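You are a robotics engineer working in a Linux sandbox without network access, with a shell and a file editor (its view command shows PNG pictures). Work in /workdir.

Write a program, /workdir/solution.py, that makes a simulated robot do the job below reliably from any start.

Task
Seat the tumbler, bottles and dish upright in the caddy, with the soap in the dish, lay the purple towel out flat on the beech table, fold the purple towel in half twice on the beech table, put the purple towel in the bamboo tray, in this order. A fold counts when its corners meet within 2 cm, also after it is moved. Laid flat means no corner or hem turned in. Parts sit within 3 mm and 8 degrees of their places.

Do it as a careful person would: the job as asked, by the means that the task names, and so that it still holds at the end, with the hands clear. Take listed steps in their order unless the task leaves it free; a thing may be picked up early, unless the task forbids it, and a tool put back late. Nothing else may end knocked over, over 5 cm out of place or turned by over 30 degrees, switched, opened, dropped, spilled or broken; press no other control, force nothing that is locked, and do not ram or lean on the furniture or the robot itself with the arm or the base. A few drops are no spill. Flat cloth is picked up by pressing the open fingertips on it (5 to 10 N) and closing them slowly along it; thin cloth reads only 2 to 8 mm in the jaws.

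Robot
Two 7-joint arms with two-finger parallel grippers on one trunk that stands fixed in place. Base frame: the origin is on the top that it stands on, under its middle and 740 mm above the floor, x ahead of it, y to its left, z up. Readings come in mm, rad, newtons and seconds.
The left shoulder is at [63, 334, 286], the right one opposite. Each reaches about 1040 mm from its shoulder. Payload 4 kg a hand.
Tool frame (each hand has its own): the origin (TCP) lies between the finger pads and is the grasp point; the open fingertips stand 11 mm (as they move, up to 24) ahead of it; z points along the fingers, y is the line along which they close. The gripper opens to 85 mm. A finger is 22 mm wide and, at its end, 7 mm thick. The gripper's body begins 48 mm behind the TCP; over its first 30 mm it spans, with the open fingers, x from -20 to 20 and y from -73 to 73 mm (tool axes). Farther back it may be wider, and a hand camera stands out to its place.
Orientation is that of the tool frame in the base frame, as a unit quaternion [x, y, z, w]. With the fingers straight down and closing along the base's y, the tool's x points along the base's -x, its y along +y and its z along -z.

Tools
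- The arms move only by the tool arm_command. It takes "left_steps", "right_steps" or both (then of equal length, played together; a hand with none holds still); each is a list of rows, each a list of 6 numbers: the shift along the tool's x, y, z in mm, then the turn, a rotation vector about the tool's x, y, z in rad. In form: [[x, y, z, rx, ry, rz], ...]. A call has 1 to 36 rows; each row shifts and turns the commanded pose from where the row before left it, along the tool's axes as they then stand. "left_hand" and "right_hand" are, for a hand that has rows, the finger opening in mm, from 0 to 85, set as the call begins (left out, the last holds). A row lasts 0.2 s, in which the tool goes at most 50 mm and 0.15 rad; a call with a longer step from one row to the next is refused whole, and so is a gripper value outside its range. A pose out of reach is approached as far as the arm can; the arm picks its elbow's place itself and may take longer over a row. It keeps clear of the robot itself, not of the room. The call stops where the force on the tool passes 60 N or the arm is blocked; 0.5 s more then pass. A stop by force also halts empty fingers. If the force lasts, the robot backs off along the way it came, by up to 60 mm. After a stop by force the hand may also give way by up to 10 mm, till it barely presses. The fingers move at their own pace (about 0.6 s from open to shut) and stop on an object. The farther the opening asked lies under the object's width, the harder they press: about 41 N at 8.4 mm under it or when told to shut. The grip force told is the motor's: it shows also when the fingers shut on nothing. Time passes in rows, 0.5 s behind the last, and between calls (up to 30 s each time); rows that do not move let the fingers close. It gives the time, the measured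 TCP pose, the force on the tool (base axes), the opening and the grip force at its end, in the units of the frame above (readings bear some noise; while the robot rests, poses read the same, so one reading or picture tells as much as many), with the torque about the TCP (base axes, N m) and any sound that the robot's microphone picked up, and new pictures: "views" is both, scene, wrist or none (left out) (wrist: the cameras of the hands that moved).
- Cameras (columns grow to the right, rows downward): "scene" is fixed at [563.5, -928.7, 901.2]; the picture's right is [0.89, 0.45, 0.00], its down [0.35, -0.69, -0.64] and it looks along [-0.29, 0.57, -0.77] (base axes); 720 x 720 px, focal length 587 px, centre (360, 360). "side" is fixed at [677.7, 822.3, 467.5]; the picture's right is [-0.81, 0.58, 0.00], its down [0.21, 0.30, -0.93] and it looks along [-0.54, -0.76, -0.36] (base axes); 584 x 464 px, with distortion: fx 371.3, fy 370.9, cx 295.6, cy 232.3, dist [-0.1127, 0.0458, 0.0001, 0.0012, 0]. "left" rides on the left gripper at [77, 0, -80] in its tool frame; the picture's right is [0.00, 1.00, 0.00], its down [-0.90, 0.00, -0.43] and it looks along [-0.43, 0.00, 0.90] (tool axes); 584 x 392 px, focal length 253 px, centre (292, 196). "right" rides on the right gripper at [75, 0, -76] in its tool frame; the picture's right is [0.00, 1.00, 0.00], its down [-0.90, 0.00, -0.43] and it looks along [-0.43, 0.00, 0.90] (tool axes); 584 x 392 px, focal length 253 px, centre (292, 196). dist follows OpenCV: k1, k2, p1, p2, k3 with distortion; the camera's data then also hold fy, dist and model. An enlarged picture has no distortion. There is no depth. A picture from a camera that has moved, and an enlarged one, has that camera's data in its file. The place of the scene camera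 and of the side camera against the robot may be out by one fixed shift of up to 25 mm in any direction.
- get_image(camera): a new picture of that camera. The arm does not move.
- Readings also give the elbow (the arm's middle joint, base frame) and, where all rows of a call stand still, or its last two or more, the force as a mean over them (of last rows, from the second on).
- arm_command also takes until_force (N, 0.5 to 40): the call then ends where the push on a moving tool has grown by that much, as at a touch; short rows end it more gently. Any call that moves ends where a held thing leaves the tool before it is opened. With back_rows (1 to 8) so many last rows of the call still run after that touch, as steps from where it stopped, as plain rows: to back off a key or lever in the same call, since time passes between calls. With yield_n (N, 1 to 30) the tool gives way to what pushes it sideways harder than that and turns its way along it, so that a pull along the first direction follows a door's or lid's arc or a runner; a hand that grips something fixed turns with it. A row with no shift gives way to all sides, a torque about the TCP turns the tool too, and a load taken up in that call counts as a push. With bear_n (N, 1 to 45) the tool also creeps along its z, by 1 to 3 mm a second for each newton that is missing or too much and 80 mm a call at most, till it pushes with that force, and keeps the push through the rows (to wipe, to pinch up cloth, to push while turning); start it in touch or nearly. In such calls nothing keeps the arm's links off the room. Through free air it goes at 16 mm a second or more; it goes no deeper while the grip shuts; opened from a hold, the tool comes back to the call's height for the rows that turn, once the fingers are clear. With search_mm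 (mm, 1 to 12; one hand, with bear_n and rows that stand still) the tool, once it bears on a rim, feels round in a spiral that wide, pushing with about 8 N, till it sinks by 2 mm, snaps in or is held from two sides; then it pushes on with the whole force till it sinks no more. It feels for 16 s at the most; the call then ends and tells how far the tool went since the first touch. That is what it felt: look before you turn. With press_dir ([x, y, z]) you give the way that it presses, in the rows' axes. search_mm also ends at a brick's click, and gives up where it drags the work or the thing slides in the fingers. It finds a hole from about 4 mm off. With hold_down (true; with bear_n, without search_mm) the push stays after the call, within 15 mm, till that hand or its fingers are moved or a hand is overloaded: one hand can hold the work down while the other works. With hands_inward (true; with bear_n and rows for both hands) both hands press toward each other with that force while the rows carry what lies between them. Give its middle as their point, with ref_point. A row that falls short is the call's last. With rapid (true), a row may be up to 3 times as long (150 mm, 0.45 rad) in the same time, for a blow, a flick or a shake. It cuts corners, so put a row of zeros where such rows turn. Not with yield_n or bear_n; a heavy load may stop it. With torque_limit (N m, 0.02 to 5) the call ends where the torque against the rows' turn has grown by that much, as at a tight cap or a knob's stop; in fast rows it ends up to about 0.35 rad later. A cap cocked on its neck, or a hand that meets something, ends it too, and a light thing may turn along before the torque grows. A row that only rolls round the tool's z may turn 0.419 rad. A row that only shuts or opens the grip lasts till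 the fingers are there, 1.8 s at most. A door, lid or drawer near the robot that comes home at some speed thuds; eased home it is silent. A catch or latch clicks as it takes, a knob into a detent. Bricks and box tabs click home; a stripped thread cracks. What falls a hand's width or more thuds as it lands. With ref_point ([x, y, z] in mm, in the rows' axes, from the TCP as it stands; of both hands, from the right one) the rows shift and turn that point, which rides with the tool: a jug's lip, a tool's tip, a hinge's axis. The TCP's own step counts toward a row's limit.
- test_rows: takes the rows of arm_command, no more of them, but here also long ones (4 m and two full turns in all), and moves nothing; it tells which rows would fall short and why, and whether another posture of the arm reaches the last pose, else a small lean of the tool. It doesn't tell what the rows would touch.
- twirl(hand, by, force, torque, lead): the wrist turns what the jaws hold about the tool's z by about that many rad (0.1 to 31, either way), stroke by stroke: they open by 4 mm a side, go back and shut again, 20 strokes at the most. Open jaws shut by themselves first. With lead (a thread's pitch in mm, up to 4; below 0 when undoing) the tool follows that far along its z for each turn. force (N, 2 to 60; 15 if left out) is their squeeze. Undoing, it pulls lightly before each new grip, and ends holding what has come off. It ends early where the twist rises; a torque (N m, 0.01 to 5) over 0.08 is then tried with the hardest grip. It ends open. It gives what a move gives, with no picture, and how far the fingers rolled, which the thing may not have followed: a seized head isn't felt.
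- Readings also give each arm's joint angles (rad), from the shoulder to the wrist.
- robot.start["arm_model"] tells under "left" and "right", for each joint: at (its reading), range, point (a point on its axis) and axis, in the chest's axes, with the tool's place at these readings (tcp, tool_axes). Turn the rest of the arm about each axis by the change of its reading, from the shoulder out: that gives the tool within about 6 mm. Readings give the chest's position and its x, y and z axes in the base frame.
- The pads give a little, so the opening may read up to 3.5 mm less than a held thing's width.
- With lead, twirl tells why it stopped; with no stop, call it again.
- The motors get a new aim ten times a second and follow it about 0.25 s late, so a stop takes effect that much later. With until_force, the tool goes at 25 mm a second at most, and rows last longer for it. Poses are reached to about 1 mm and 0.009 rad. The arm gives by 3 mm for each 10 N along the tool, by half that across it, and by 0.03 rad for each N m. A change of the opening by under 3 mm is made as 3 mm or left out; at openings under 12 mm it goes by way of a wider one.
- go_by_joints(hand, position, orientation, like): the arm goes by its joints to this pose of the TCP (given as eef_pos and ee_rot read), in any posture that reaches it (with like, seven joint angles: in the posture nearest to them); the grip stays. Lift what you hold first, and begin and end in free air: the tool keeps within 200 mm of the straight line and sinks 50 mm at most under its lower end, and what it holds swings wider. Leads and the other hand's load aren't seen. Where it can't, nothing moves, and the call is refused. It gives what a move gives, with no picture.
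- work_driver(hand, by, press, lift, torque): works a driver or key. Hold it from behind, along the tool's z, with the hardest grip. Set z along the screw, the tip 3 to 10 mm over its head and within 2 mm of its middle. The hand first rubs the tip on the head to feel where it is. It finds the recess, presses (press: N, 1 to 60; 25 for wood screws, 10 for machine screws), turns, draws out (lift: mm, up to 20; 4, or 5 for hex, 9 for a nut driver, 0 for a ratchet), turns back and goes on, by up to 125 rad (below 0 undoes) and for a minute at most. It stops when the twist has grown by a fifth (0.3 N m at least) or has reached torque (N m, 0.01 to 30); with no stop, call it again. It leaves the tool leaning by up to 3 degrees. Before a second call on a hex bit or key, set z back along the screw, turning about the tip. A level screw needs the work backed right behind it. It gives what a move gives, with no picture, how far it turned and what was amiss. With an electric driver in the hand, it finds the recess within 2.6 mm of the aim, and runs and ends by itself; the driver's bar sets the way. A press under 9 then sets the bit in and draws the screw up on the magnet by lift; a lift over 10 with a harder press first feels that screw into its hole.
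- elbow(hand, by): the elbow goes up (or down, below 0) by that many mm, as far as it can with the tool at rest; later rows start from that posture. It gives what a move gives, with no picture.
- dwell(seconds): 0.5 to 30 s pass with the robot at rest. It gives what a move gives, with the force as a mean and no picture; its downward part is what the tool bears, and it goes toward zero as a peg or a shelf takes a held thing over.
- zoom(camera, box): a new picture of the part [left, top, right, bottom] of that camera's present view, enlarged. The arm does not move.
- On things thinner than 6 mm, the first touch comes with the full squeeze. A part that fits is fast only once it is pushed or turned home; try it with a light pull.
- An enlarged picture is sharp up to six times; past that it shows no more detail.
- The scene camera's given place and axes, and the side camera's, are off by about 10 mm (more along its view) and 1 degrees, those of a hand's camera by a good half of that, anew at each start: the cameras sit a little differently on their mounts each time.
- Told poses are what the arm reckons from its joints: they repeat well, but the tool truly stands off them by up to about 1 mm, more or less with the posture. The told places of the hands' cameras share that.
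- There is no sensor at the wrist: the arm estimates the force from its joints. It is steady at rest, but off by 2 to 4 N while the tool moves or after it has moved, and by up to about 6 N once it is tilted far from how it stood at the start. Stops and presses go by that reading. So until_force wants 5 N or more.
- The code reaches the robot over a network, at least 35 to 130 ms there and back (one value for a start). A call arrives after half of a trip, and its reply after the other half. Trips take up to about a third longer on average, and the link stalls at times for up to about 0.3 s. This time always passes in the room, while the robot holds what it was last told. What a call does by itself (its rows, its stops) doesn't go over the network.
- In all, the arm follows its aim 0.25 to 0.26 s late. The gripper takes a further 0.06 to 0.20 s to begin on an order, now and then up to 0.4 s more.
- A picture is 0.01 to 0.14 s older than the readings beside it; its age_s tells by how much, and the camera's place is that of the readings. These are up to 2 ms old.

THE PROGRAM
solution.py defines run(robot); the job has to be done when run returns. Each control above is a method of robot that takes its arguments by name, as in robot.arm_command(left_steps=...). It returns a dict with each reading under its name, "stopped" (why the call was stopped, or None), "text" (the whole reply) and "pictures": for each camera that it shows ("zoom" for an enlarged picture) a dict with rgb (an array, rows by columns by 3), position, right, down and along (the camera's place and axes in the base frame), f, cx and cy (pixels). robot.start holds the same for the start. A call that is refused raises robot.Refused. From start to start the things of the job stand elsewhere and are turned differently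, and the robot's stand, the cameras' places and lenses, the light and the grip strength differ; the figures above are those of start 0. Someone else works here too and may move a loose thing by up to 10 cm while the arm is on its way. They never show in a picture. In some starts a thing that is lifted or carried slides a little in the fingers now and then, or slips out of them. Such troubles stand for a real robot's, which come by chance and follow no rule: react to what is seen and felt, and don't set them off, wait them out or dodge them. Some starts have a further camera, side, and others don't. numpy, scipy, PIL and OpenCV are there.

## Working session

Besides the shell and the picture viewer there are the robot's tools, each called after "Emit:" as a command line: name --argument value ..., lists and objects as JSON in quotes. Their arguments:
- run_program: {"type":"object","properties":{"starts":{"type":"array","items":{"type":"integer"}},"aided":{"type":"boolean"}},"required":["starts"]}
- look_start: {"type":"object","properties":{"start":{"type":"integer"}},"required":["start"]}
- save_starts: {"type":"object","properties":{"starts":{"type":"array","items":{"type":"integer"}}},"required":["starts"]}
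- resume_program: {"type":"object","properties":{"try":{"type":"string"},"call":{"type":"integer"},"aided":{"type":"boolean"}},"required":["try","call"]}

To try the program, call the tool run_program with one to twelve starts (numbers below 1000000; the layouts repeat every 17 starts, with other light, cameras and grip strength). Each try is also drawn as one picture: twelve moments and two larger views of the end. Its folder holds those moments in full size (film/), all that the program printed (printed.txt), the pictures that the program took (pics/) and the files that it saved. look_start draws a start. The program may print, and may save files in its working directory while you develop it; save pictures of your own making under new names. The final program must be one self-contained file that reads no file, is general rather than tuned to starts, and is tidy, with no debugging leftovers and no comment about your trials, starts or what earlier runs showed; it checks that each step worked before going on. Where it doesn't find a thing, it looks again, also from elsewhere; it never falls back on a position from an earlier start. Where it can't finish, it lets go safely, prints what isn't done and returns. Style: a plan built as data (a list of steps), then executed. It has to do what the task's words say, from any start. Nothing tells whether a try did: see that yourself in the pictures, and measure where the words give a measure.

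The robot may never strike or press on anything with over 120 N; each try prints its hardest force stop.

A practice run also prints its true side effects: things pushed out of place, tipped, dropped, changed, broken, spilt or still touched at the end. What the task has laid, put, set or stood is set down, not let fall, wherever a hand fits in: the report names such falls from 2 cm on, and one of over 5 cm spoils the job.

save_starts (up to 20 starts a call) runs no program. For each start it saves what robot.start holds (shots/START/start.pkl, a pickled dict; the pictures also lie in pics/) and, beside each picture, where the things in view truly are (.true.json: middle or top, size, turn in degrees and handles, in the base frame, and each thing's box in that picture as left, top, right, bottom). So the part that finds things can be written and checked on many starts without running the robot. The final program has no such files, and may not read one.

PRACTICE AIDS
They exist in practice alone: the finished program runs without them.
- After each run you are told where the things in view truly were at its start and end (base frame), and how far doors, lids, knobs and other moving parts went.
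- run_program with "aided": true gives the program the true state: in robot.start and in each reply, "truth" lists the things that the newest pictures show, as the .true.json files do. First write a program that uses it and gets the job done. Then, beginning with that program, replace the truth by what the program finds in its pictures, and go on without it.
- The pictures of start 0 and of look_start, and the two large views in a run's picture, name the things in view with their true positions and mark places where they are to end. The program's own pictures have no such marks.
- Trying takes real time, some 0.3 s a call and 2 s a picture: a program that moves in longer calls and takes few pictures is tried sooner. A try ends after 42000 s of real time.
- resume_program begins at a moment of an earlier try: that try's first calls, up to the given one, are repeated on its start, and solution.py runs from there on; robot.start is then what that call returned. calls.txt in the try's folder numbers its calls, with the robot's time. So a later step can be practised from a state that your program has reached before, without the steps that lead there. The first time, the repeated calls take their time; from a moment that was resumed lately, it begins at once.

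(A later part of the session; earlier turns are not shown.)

```bash
cd /workdir; wc -l dev/p*.py dev/dbg.py dev/x22.py; cat runs/022_start18/log.txt | cut -c1-220 | head -80
```

```text
   466 dev/p1_core.py
   480 dev/p2_caddy.py
   234 dev/p2a_see.py
   734 dev/p3_towel.py
    65 dev/p4_plan.py
    12 dev/pi.py
    18 dev/pi2.py
    15 dev/plan.py
    34 dev/dbg.py
    82 dev/x22.py
  2140 total
STEP calibrate the hand cameras 0
001_act_calibrate t7 L[418, 114, 291]w85.2F3 R[315, -535, 291]w85.2F2   
002_act_calibrate PIC right
003_act_calibrate PIC left
004_act_calibrate t11 L[311, 80, 296]w85.2F4 R[278, -476, 295]w85.2F1   
005_act_calibrate PIC right
006_act_calibrate PIC left
007_act_calibrate t13 L[349, 124, 296]w85.2F1 R[306, -424, 296]w85.2F2   
008_act_calibrate PIC right
009_act_calibrate PIC left
010_act_calibrate t17 L[334, 14, 291]w85.2F2 R[374, -421, 290]w85.2F1   
011_act_calibrate PIC right
012_act_calibrate PIC left
STEP find the caddy and its parts 17
013_act_measure_up t26 L[400, 300, 329]w85.2F1   
014_survey_go t28 R[250, -394, 340]w85.2F1   
015_measure_up_survey PIC right
016_survey_go t30 R[451, -395, 339]w85.2F1   
017_measure_up_survey PIC right
018_survey_go t32 R[449, -586, 341]w85.2F2   
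019_measure_up_survey PIC right
020_survey_go t34 R[249, -584, 340]w85.2F1   
021_measure_up_survey PIC right
   # survey cadd[273,-390,20]t0.5/0 e(-0.4,0.1,-1.6)y-0.5 True tumb[224,-599,46]t8.7/8 e(-0.5,0.2,-0.9) bott[498,-631,15]t89.7/90 e(-0.0,0.2,-0.4) bott[301,-490,47]t0.3/0 e(-0.7,-0.1,-0.0) bott[388,-548,47]t0.4/0 e(0.2,0
022_view_from_go t44 R[231, -516, 166]w85.2F3   
023_look_at_view_from PIC right
024_view_from_go t47 R[307, -277, 249]w85.2F2   
025_look_at_view_from PIC right
026_view_from_go t49 R[362, -280, 166]w85.2F3   
027_look_at_view_from PIC right
028_view_from_go t51 R[299, -523, 249]w85.2F2   
029_look_at_view_from PIC right
030_close_view_go t55 R[335, -370, 150]w85.2F1   
031_measure_up_close_view PIC right
032_close_view_go t61 R[319, -428, 150]w85.2F2   
033_measure_up_close_view PIC right
STEP seat part 1 of 6 in the caddy 61
034_view_from_go t66 R[523, -402, 215]w85.2F2   
035_look_at_view_from PIC right
036_view_from_go t68 R[418, -630, 216]w85.2F1   
037_look_at_view_from PIC right
   # part dish[471,-516,15]t0.0/0 e(0.3,0.2,0.0)y-0.3 1.00
   # plan dish c18 to [ 180. -373.   26.] t0 lean 22/22 yaw 180/170 h90
038_pick_go t71 R[479, -514, 92]w70.0F0   
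039_pick_hand_view PIC right
   # above dish[472,-516,15]t0.3/0 e(0.7,-0.0,0.2)y-0.3 0.81
040_seat_next_pick t74 R[479, -516, 37]w70.0F3   
041_seat_next_pick t75 R[479, -516, 37]w54.0F3   
   # grip 54.00 29.10
042_seat_next_insert t79 R[188, -373, 74]w54.0F1   
043_insert_hand_view PIC right
   # caddy cadd[273,-390,21]t0.1/0 e(-0.2,0.0,-1.0)y-0.5 0.79
044_seat_next_insert t81 R[188, -374, 66]w54.0F2   
   # entry [ 0.2  0.1 18.1] dish[180,-373,44]t0.0/0 e(-0.6,0.3,0.2)y0.4
045_seat_next_insert t83 R[188, -375, 58]w54.0F2  STOP stopped in row 8 (right hand): the force on the tool changed by as much as was asked; the  
   # short [ 0.1 -0.3  9.7]
046_seat_next_insert t101 R[189, -381, 48]w54.0F9   
   # searched [ 2.5 -6.8  0.4] time: 101.0 left_eef_pos: [399.5, 300.0, 329.9] left_ee_rot: [1.0, 0.001, -0.001, 0.002] left_contact_force: [0.7, -0.3, 0.4] left_mean force: [0.82, -0.24, 0.56] left_torque: [-0.05, -0.02
047_insert_let_go t103 R[189, -381, 49]w66.0F1   
048_insert_let_go t104 R[188, -381, 107]w66.0F1   
049_view_from_go t108 R[314, -302, 240]w85.2F1   
050_side_views_view_from PIC right
051_view_from_go t110 R[358, -442, 239]w85.2F1   
052_side_views_view_from PIC right
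   # caddy cadd[275,-397,22]t0.5/0 e(-0.3,0.2,-0.4)y0.1 0.85
   # seat tumb[378,-416,62]t0.5/8 e(153.0,182.7,14.7) 0.00
   # seat bott[252,-376,59]t0.7/0 e(-48.9,114.5,12.4) 0.07
   # seat bott[282,-414,59]t0.5/0 e(-19.1,75.9,11.8) 0.00
   # seat bott[323,-389,59]t0.5/0 e(22.3,100.5,11.5) 0.00
   # seat dish[182,-380,28]t0.6/0 e(-0.1,0.4,0.5)y0.1 0.88
   # seat soap[182,-380,37]t0.5/0 e(-196.1,111.5,16.5)y-10.9 0.00
STEP seat part 2 of 6 in the caddy 110
053_view_from_go t114 R[435, -378, 216]w85.2F2   
054_look_at_view_from PIC right
055_view_from_go t116 R[322, -602, 215]w85.2F2   
056_look_at_view_from PIC right
   # part soap[379,-490,21]t0.0/0 e(0.6,0.8,0.6)y-0.2 0.93
057_view_from_go t118 R[320, -652, 215]w85.2F2   
058_look_at_view_from PIC right
059_view_from_go t120 R[458, -443, 215]w85.2F1   
```

```bash
cd /workdir; cat dev/p2_caddy.py
```

```text
# ---------------------------------------------------------------- filling the caddy

COUNTS = ((TUMBLER, 1), (BOTTLE, 3), (DISH, 1), (SOAP, 1))
GRIP_HEIGHT = {TUMBLER.name: 52., BOTTLE.name: 42., DISH.name: 8.5, SOAP.name: 14.}     # of the fingertips over the foot
SEAT_DEPTH = {TUMBLER.name: 18., BOTTLE.name: 20., DISH.name: 10., SOAP.name: 13.}
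SEAT_DOUBT = (3, 3, 5, 2, 2, 3)
FINGER_ROOM, SQUEEZE, LOOK_HEIGHT = 16., 6., 215.
# Angles between the tool and a part's axis, the best first, by whether the part lies before and after it is moved.
PITCHES = {(False, False): (0, 12, 22, 30, 38), (True, False): (45, 54, 63, 72), (True, True): (90, 78, 102, 66, 114, 54, 126, 45, 135)}
SURVEY_SPOTS = [[(250, -395), (450, -395), (450, -585), (250, -585)],
                [(120, -600), (330, -680), (520, -500), (330, -450), (250, -200), (450, -200)]]

# A way to move a part: the tool's poses where it takes it and where it sets it down, and how high it carries it.
Transfer = namedtuple('Transfer', 'cost part seat pick place height')


def fingers(opening):
    """Each finger as balls, in the tool's frame."""
    tip, half = finger_reach(opening), opening / 2
    return [np.vstack([*[balls((x, side * (half + 5), tip - 5), (x, side * (half + 8), -15), 5.5) for x in (-5.5, 5.5)],
                       balls((0, side * (half + 15), -20), (0, side * (32 + half / 2), -55), 14)]) for side in (-1, 1)]


def is_round(kind):
    return kind.size[0] == kind.size[1]


def grip_on(part, spin, pitch):
    """The tool's pose for holding a part across its width, spun about the part's axis and pitched away from it."""
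    axes, width = turn((0, 0, spin)) @ turn((0, pitch, 0)) @ TOOL_DOWN, part.kind.size[1]
    if part.tilt > 50:
        tip = 0.62 * part.kind.size[2] * UP + (12 - 11 * abs(axes[2, 2])) * axes[:, 2]
    else:
        tip = (GRIP_HEIGHT[part.kind.name] + 11 * abs(axes[2, 0])) * UP + 8 * is_round(part.kind) * axes[:, 2] * (1, 1, 0)
    return tip - finger_reach(width) * axes[:, 2], axes


def tool_at(thing, grip):
    return pose_of(thing.place(grip[0]), thing.axes @ grip[1])


def way_out(part):
    return UP if part.tilt > 50 else part.axes[:, 2]


def misfit(part, seat):
    """The turn that sets a part as its seat wants it."""
    upright = Rotation.align_vectors([seat.axes[:, 2]], [part.axes[:, 2]])[0].as_matrix()
    twist = 0 if is_round(part.kind) else wrap(2 * bearing(upright @ part.axes[:, 0] @ seat.axes)) / 2
    return turn(-twist * seat.axes[:, 2]) @ upright


def sits_in(part, seat):
    error = (part.middle - seat.middle) @ seat.axes
    angle = np.degrees(Rotation.from_matrix(misfit(part, seat)).magnitude())
    return length(error[:2]) < (2.6 if part.kind is SOAP else 6) and abs(error[2]) < 4 and angle < 7


class CaddyWork:
    """Finds the caddy and its parts with the right hand's camera, and seats the parts with that hand."""

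    def __init__(self, arms):
        self.arms, self.caddy, self.parts, self.views = arms, None, [], []
        self.measured = False   # whether the caddy's place is known closely
        self.touched = False    # whether any part has been taken up yet
        self.way_back = None    # where the part in the jaws was taken
        self.outermost = 0.     # the y up to which there is known to be table

    # ---- looking

    def view_from(self, spot, height, yaw, points=None):
        inward = SHOULDER[RIGHT][:2] - spot
        self.go(self.arms.reachable(RIGHT, (*spot, height), yaw, lean=max(0, 320 - length(inward)) / 5 * unit(inward)))
        return self.arms.view(RIGHT, points)

    def nearest_first(self, spots):
        return min(spots, spots[::-1], key=lambda s: length(s[0] - self.arms.position(RIGHT)[:2]))

    def look_at(self, points, heights=(LOOK_HEIGHT, LOOK_HEIGHT)):
        """Enlarged views of some points from either side."""
        middle = points.mean(axis=0)[:2]
        facing = heading(RIGHT, middle)
        middle = middle + max(0, 220 - length(middle - SHOULDER[RIGHT][:2])) * direction(facing)
        spots = self.nearest_first([middle + side * direction(facing + 90) for side in (-125, 125)])
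        return [self.view_from(spot, height, facing + 180, points) for spot, height in zip(spots, heights)]

    def side_views(self):
        """Two views with the caddy lying across them."""
        middle, along = self.caddy.position[:2], unit(self.caddy.axes[:2, 0])
        along = along * np.sign(along @ (middle - SHOULDER[RIGHT][:2]))
        middle = middle + max(0, 270 - length(middle - SHOULDER[RIGHT][:2])) * along
        yaw = easier_yaw(RIGHT, middle, bearing(along) + 90)
        spots = self.nearest_first([middle - 35 * direction(yaw) + 45 * along, middle + 95 * direction(yaw) - 25 * along])
        return [self.view_from(spot, 240, yaw, self.caddy.place((0, 0, 55) + CUBE * (145, 37, 50))) for spot in spots]

    def go(self, pose, opening=None):
        """Moves the hand to a pose, over all that stands on the table."""
        path = []
        if self.arms.position(RIGHT)[2] > LOOK_HEIGHT - 10 and not self.way_back:
            self.arms.straighten(RIGHT)
        for low in (p for p in (self.arms.pose(RIGHT), pose) if p.position[2] < LOOK_HEIGHT - 30):
            highs = [Pose(np.r_[low.position[:2], LOOK_HEIGHT - 15], low.yaw, share * low.lean) for share in (1, 0.75, 0.5, 0.25)]
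            path.append(next((p for p in highs if reach_margin(RIGHT, p.position, p.axes) > -12), highs[0]))
        if opening is None and not self.way_back:
            opening = WIDE_OPEN
        self.arms.move({RIGHT: path + [pose]}, rest=1, openings={RIGHT: opening} if opening else None)

    def survey(self):
        """Finds the caddy, the parts that sit in it and the loose parts anew."""
        found = []
        for spots in SURVEY_SPOTS:
            self.views = []
            for spot in self.nearest_first(spots):
                self.go(self.arms.reachable(RIGHT, (*spot, 340), 90))
                self.views.append(self.arms.view(RIGHT))
            found += find_parts(self.views, (0, 18, 34) if self.touched else (0,))
            self.parts = self.pick_out(self.seated() + found)
            located = self.touched and self.inspect()
            if not located:
                caddy, share = find_rims(CADDY, self.views, found)
                if share > 0.3:
                    self.take_caddy(caddy)
                    located = not self.touched or self.inspect()
            self.parts = self.pick_out(self.seated() + self.loose() + found)
            self.outermost = min([self.outermost] + [part.middle[1] for part in self.parts])
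            NOTE('survey', self.caddy, located, *self.parts)
            if located and len(self.parts) == 6:
                return
        if not located:
            raise Trouble('the caddy was not found')

    @staticmethod
    def pick_out(found):
        """As many parts of each kind as there are to be, the first ones first, none of them twice."""
        parts = []
        for part in found:
            if not any(part.same(p) for p in parts):
                parts.append(part)
        return [part for kind, count in COUNTS for part in [p for p in parts if p.kind is kind][:count]]

    def inspect(self, drag=np.zeros(3)):
        """Finds the caddy again, which may have been dragged, and what sits in it. Returns whether it was there."""
        views = self.side_views()
        if not self.refit_caddy(views, (6, 6, 2, 3, 1.5, 3), [share * drag for share in (0, 0.5, 1)[:1 + int(length(drag))]]):
            return False
        for index in range(6):
            seat = self.seats()[index]
            part, share = fit(seat, views, SEAT_DOUBT)
            NOTE('seat', part, share)
            expected = any(seat.same(p) for p in self.parts)
            self.parts = self.others(seat)
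            if share > (0.3 if expected else 0.45):
                slack = (part.middle - seat.middle) @ seat.axes * (1, 1, 0) * (seat.kind is DISH)
                self.parts.append(seat._replace(position=seat.place(np.clip(slack, -1.2, 1.2))) if sits_in(part, seat)
                                  else part._replace(sunk=-1.))
        return True

    def measure_up(self):
        """Surveys the table, then refines the caddy's place and the camera's mount together from near and far."""
        self.arms.move({LEFT: self.arms.reachable(LEFT, (400, 300, 330), 180)})
        self.survey()
        views = list(self.views)
        for middle in (-60, 60):
            views += self.look_at(self.caddy.place((middle, 0, 25) + CUBE * (85, 37, 0)), (165, 250))
        for spin in (-80, 80):
            views.append(self.close_view(spin))
        self.caddy, share = fit(self.caddy, views, (5, 5, 4, 4, 2, 2, 3, 3, 3, 0.4, 0.4, 0.3), (5, 3, 2, 2), self.parts)
        if share < 0.4:
            raise Trouble('the caddy is not where it was seen')
        self.arms.lenses[RIGHT].refit(views[0].fix)
        self.measured = True

    def is_measured(self):
        return self.measured and len(self.parts) == 6

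    def has_seated(self, count):
        return len(self.seated()) >= count and not self.way_back

    def look_over(self):
        """Looks whether all the parts still sit in the caddy; once one is known not to, seats it again."""
        self.arms.obstacles = TRUNK_SHAPE
        if not self.has_seated(6):
            self.seat_next()
        elif not self.inspect():
            raise Trouble('the caddy is not where it was')

    def close_view(self, spin):
        spot = max((self.caddy.place((x, 0, 0))[:2] for x in (-60, 60)), key=lambda p: length(p - SHOULDER[RIGHT][:2]))
        yaw = heading(RIGHT, spot) + 180 + spin
        self.go(self.arms.reachable(RIGHT, (*(spot + 30 * direction(yaw)), 150), yaw))
        return self.arms.view(RIGHT, self.caddy.points)

    def take_caddy(self, caddy):
        self.parts = [part.carried(self.caddy, caddy) if part.seated else part for part in self.parts]
        self.caddy = caddy

    def refit_caddy(self, views, doubt, shifts=(0,)):
        """Returns whether the views show the caddy near its known place, or that place with one of the shifts."""
        fits = []
        for shift in shifts:
            guess = self.caddy._replace(position=self.caddy.position + shift)
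            parts = [part.carried(self.caddy, guess) if part.seated else part for part in self.parts]
            fits.append(fit(guess, views, doubt, (12, 8, 5, 3, 2)[doubt[0] < 5:], parts))
        caddy, share = max(fits, key=lambda pair: pair[1])
        NOTE('caddy', caddy, share)
        if share > 0.4:
            self.take_caddy(caddy)
        return share > 0.4

    def measure(self, part):
        """Takes a close look at a part that is to be moved."""
        if part.seated:
            return part
        views = self.look_at(part.middle + 55 * CUBE)
        fitted, share = fit(part, views)
        if fitted.tilt < 3.5:
            level = Rotation.align_vectors([UP], [fitted.axes[:, 2]])[0].as_matrix()
            fitted, share = fit(fitted.moved(0, level, fitted.middle), views, (3, 3, 3, 0, 0, 3), reaches=(3, 2))
        NOTE('part', fitted, share)
        if share < 0.4:
            raise Trouble(f'the {part.kind.name} is not where it was')
        self.parts = self.others(part) + [fitted]
        return fitted

    # ---- what goes where

    def seats(self):
        """Each part's place, as that part standing in it."""
        spots = [(TUMBLER, BIG_RING), *[(BOTTLE, at) for at in SMALL_RINGS], (DISH, DISH_SEAT)]
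        seats = [Thing(kind, self.caddy.place((*at, PLATE)), self.caddy.axes, SEAT_DEPTH[kind.name] + 3) for kind, at in spots]
        dish = next((part for part in self.seated() if part.kind is DISH), seats[-1])
        return seats + [Thing(SOAP, dish.place(DISH_FLOOR * UP), dish.axes, SEAT_DEPTH[SOAP.name] + 3)]

    def seated(self):
        return [part for part in self.parts if part.seated]

    def loose(self):
        return [part for part in self.parts if not part.seated]

    def others(self, part):
        return [p for p in self.parts if not part.same(p)]

    def waiting(self):
        """The loose parts with a seat to go to, in the order that lets a hand lean over seats that are still empty."""
        nearness = [length(self.caddy.place((*at, 0))[:2] - SHOULDER[RIGHT][:2]) for at in (BIG_RING, DISH_SEAT)]
        order = ['tumbler', 'bottle', 'dish', 'soap'] if nearness[0] < nearness[1] else ['dish', 'soap', 'bottle', 'tumbler']
        return sorted((part for part in self.loose() if self.free_seats(part)),
                      key=lambda p: (self.caddy.distance(p.position) > 6, order.index(p.kind.name), p.tilt < 50, -p.position[1]))

    def free_seats(self, part):
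        if part.kind is SOAP and not any(p.kind is DISH for p in self.seated()):
            return []
        return [seat for seat in self.seats() if seat.kind is part.kind and not any(seat.same(p) for p in self.others(part))]

    def resting_places(self, part):
        """Where a part could be stood, or a lying one laid another way round: the most open spots that are level."""
        others, size = self.others(part) + [self.caddy], part.kind.size
        spots = [np.array([x, y, 0.]) for x in range(300, 481, 45) for y in np.arange(self.outermost, -400, 35)]
        for spot in sorted(spots, key=lambda s: -min(p.distance(s + 20 * UP) for p in others))[:8]:
            shades = np.median([sample(view.tinted(BRIGHTNESS), view.pixel(spot + ring(size[0] + 30, 3)))
                                for view in self.views], axis=0)
            if np.ptp(shades) < 0.5:
                yield Thing(part.kind, spot, turn((0, 0, heading(RIGHT, spot))))
            for yaw in range(0, 360, 45) if part.tilt > 50 else ():
                axes = turn((0, 0, yaw)) @ turn((0, 90, 0))
                yield Thing(part.kind, spot + size[1] / 2 * UP - size[2] / 2 * axes[:, 2], axes)

    # ---- planning

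    def room(self, pose, opening, things, load=None):
        """How far the hand, and any load, stay off some things and the table in a pose; below zero if it cannot be had."""
        axes, (elbow, wrist) = pose.axes, elbow_and_wrist(RIGHT, pose.position, pose.axes)
        if (reach_margin(RIGHT, pose.position, axes) < -12 or unit(wrist - elbow) @ axes[:, 2] > 0.95
                or max(abs(last_joint(RIGHT, pose)), abs(wrist_twist(RIGHT, pose.position, pose.yaw))) > 160):
            return -1.
        shape = np.vstack([*fingers(opening), HAND_BODY])
        shape[:, :3] = pose.position + shape[:, :3] @ axes.T
        gaps = [gap(shape, self.arms.obstacles) - 5, np.min((shape[:, 2] - shape[:, 3])[-len(HAND_BODY):]) - 10]
        shape = np.vstack([shape, balls(wrist, elbow, 46)] + ([np.pad(load.points[::4], ((0, 0), (0, 1)))] if load else []))
        return min(gaps + [np.min(thing.distance(shape[:, :3]) - shape[:, 3]) for thing in things])

    def holds(self, part, pitch, thing, others):
        """The best tool poses, each with its cost, in which the open hand holds a part that rests as `thing` does."""
        beside = [p for p in others + [self.caddy] if p.kind not in (CADDY, DISH) or p.distance(thing.position) > 6]
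        found = []
        for spin in range(0, 360, 15 if is_round(part.kind) and thing.tilt < 50 else 180):
            pose, room = tool_at(thing, grip_on(part, spin, pitch)), 12.
            for rise in (0, 25, 60):
                if room > 0:
                    room = min(room, self.room(offset(pose, rise * way_out(thing)), part.kind.size[1] + FINGER_ROOM, beside))
            if room > 1.5:
                found.append((60 / room + abs(last_joint(RIGHT, pose)) / 20, pose))
        return sorted(found, key=lambda pair: pair[0])[:3]

    @staticmethod
    def carrying(transfer):
        """The tool's poses as it carries a part from over where it was to over its seat."""
        ends = [offset(pose, (transfer.height - (thing.points if is_round(thing.kind) else thing.position)[..., 2].min()) * way_out(thing))
                for pose, thing in ((transfer.pick, transfer.part), (transfer.place, transfer.seat))]
        return between(RIGHT, *ends, 12)

    def plan(self, part, seats, others):
        """The best way to bring a part into one of the seats past the other parts, or None."""
        if not seats:
            return None
        transfers = []
        pitches = PITCHES[part.tilt > 50, all(seat.tilt > 50 for seat in seats)]
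        for pitch in dict.fromkeys(size * sign for size in pitches for sign in (1, -1)):
            awkward = abs(abs(pitch) - pitches[0]) / 3
            if any(transfer.cost < 10 + awkward for transfer in transfers):
                break
            picks = self.holds(part, pitch, part, others)
            for seat in seats if picks else ():
                transfers += [Transfer(cost + more + awkward, part, seat, pick, place, None)
                              for (cost, pick), (more, place) in product(picks, self.holds(part, pitch, seat, others))]
        for transfer, height in product(sorted(transfers, key=lambda t: t.cost), (62, 90, 120, 170)):
            transfer = transfer._replace(height=height)
            if all(self.room(pose, part.kind.size[1], others + [self.caddy], part.carried(transfer.pick, pose)) > 8
                   for pose in self.carrying(transfer)[1:-1]):
                return transfer
        return None

    def detour(self, part, seats, others):
        """A way to set a part down so that it can be seated from there, or at least stood up."""
        places = list(self.resting_places(part))
        for goals in (seats, [p for p in places if p.tilt < 50 < part.tilt][:1]):
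            ways = []
            for place in places:
                there = goals and self.plan(part, [place], others)
                onward = there and self.plan(place, goals, others)
                if onward:
                    ways.append(there._replace(cost=there.cost + 2 * onward.cost))
                    if ways[-1].cost < 65:
                        break
            if ways:
                return min(ways, key=lambda way: way.cost)
        return None

    def seat_is_open(self, part, others):
        """Whether the hand could hold the part in one of its seats with ease."""
        standing = part._replace(axes=np.eye(3))
        return any(cost < 40 for seat in self.free_seats(part) for pitch in (0, 22, -22, 30, -30)
                   for cost, _ in self.holds(standing, pitch, seat, others))

    def way_in(self, part, seats):
        """A transfer that seats a part or brings it a step nearer to that, and what carries it out."""
        transfer = self.plan(part, seats, self.others(part))
        return (transfer, self.insert) if transfer else (seats and self.detour(part, seats, self.others(part)), self.set_down)

    def way_off(self, part, first, crowded):
        """A transfer that takes a part away from a crowded spot where it hinders the first one, and what carries it out."""
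        others = self.others(part)
        seats = [seat for seat in self.free_seats(part)
                 if not part.seated and self.seat_is_open(first, [p for p in others if not first.same(p)] + [seat])]
        transfer, finish = self.way_in(part, seats)
        if transfer:
            return transfer, finish
        places = [place for place in self.resting_places(part) if (place.tilt > 50) == (part.tilt > 50)
                  and length(place.middle - crowded) > length(part.middle - crowded) + 40]
        return self.plan(part, places, others), self.set_down

    def next_move(self):
        """The next transfer on the way to seating the first part in the order, and what carries it out."""
        first = self.measure(self.waiting()[0])
        transfer, finish = self.way_in(first, self.free_seats(first))
        shut_in = not self.seat_is_open(first, self.others(first)) and self.seat_is_open(first, [])
        crowded = (self.free_seats(first)[0] if shut_in else first).middle
        for neighbour in sorted(self.others(first), key=lambda part: length(part.middle - crowded)):
            if not transfer and (not neighbour.seated or shut_in and is_round(neighbour.kind)):
                transfer, finish = self.way_off(self.measure(neighbour), first, crowded)
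        NOTE('plan', transfer)
        if not transfer:
            raise Trouble(f'the hand finds no way to move the {first.kind.name}')
        return transfer, finish

    # ---- moving a part

    def seat_next(self):
        """Seats one more part; if the hand cannot get at that one, it moves it or its neighbours first."""
        count = len(self.seated())
        for _ in range(6):
            if not self.waiting():
                raise Trouble('no loose part was found')
            transfer, finish = self.next_move()
            finish(transfer, self.pick(transfer))
            if len(self.seated()) > count:
                return
        raise Trouble('no further part went into a seat')

    def pick(self, transfer):
        """Takes hold of the part if it is still there. Returns where it is in the tool's frame."""
        arms, part, pick = self.arms, transfer.part, transfer.pick
        width, out = part.kind.size[1], way_out(part)
        self.go(offset(pick, 55 * out), width + FINGER_ROOM)
        seen, share = fit(part, [self.hand_view(part.middle + 50 * CUBE)], (4, 4, 4, 2, 2, 3))
        NOTE('above', seen, share)
        if share < 0.35 or length(seen.middle - part.middle) > 5:
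            raise Trouble(f'the {part.kind.name} has been moved')
        arms.move({RIGHT: [offset(pick, 12 * out), pick]}, step=5, until_force=9)
        if length(arms.position(RIGHT) - pick.position) > 7:
            raise Trouble(f'the fingers met something beside the {part.kind.name}')
        arms.grip({RIGHT: width - SQUEEZE})
        NOTE('grip', arms.opening(RIGHT), arms.state['right_grip_force'])
        self.parts = self.others(part)
        self.way_back, self.touched = arms.pose(RIGHT), True
        self.check_grip(part.kind)
        held = part.moved(-arms.position(RIGHT), arms.axes(RIGHT).T, arms.position(RIGHT))
        return held._replace(position=held.position - (0, held.middle[1], 0), sunk=-1.)

    def check_grip(self, kind):
        if abs(self.arms.opening(RIGHT) - kind.size[1]) > 5 or self.arms.state['right_grip_force'] < 5:
            raise Trouble(f'the {kind.name} is not in the jaws')

    def hand_view(self, points):
        arms = self.arms
        shapes = [(finger[:, None, :3] + finger[:, None, 3:] * CUBE).reshape(-1, 3) for finger in fingers(arms.opening(RIGHT))]
        return arms.view(RIGHT, points).without(arms.position(RIGHT) + shape @ arms.axes(RIGHT).T for shape in shapes)

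    def set_down(self, transfer, held):
        """Sets the held part down on the table."""
        arms, kind = self.arms, held.kind
        arms.move({RIGHT: self.carrying(transfer) + [offset(transfer.place, 25 * UP)]}, step=30, rest=1)
        self.check_grip(kind)
        arms.move({RIGHT: [offset(transfer.place, rise * UP) for rise in (23, -5)]}, step=2, until_force=6)
        self.parts.append(transfer.seat._replace(position=transfer.seat.position + arms.position(RIGHT) - transfer.place.position))
        self.let_go(kind.size[1] + FINGER_ROOM)

    def insert(self, transfer, held):
        """Lines the held part up with its seat by sight, and lowers it in."""
        arms, kind = self.arms, held.kind
        index = int(np.argmin([length(seat.middle - transfer.seat.middle) + 99 * (seat.kind is not kind) for seat in self.seats()]))
        depth = SEAT_DEPTH[kind.name]
        hover = offset(transfer.place, (depth + 16) * way_out(transfer.seat))
        arms.move({RIGHT: self.carrying(transfer) + [hover]}, step=30, rest=1)
        self.check_grip(kind)
        part = held.moved(arms.position(RIGHT), arms.axes(RIGHT), np.zeros(3))
        if not self.refit_caddy([self.hand_view(self.caddy.points).without([part.points])], (2, 2, 0.5, 0.5, 0.3, 1)):
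            raise Trouble('the caddy is not where it was')
        seat = self.seats()[index]
        rotation, up = misfit(part, seat), seat.axes[:, 2]
        goal = pose_of(seat.position + rotation @ (arms.position(RIGHT) - part.position), rotation @ arms.axes(RIGHT))
        goal = SPOIL(goal, up)
        arms.move({RIGHT: offset(goal, (depth + 8) * up)}, step=5, swing=4, rest=1)
        NOTE('entry', (arms.position(RIGHT) - goal.position) @ seat.axes, held.moved(arms.position(RIGHT), arms.axes(RIGHT), np.zeros(3)))
        arms.move({RIGHT: [offset(goal, rise * up) for rise in (depth + 5, 0)]}, step=2, until_force=6)
        NOTE('short', (arms.position(RIGHT) - goal.position) @ seat.axes)
        if (arms.position(RIGHT) - goal.position) @ up > 0.45 * depth:
            reply = arms.call('arm_command', right_steps=[[0.] * 6], bear_n=8, search_mm=6, press_dir=(-up @ arms.axes(RIGHT)).tolist())
            NOTE('searched', (arms.position(RIGHT) - goal.position) @ seat.axes, reply['text'][:330].replace('\n', ' '))
            if is_round(kind) and (arms.position(RIGHT) - goal.position) @ up > 0.5 * depth:
                arms.move({RIGHT: offset(goal, (depth + 16) * up)}, step=15)
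                raise Trouble(f'the {kind.name} does not go into its seat')
        drag = (arms.position(RIGHT) - goal.position) * (1, 1, 0)
        self.let_go(kind.size[1] + FINGER_ROOM - 4, up)
        self.parts.append(seat)
        if not self.inspect(drag):
            raise Trouble('the caddy is not where it was')

    def let_go(self, opening, up=UP):
        arms = self.arms
        arms.grip({RIGHT: opening})
        self.way_back = None
        arms.move({RIGHT: [offset(arms.pose(RIGHT), rise * up) for rise in (20, 60)]}, step=20)

    def recover(self):
        """Puts anything in the jaws back where it was taken, and surveys the table again."""
        arms, back = self.arms, self.way_back
        if back and arms.state['right_grip_force'] > 5:
            if length(arms.position(RIGHT) - back.position) > 10:
                self.go(offset(back, 35 * UP))
                arms.move({RIGHT: back}, step=3, until_force=7)
        if back:
            self.let_go(min(arms.opening(RIGHT) + FINGER_ROOM + SQUEEZE, WIDE_OPEN))
        arms.move({RIGHT: offset(arms.pose(RIGHT), max(0, 160 - arms.position(RIGHT)[2]) * UP)})
        self.survey()


def NOTE(*a): pass
def SPOIL(goal, up): return goal
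```

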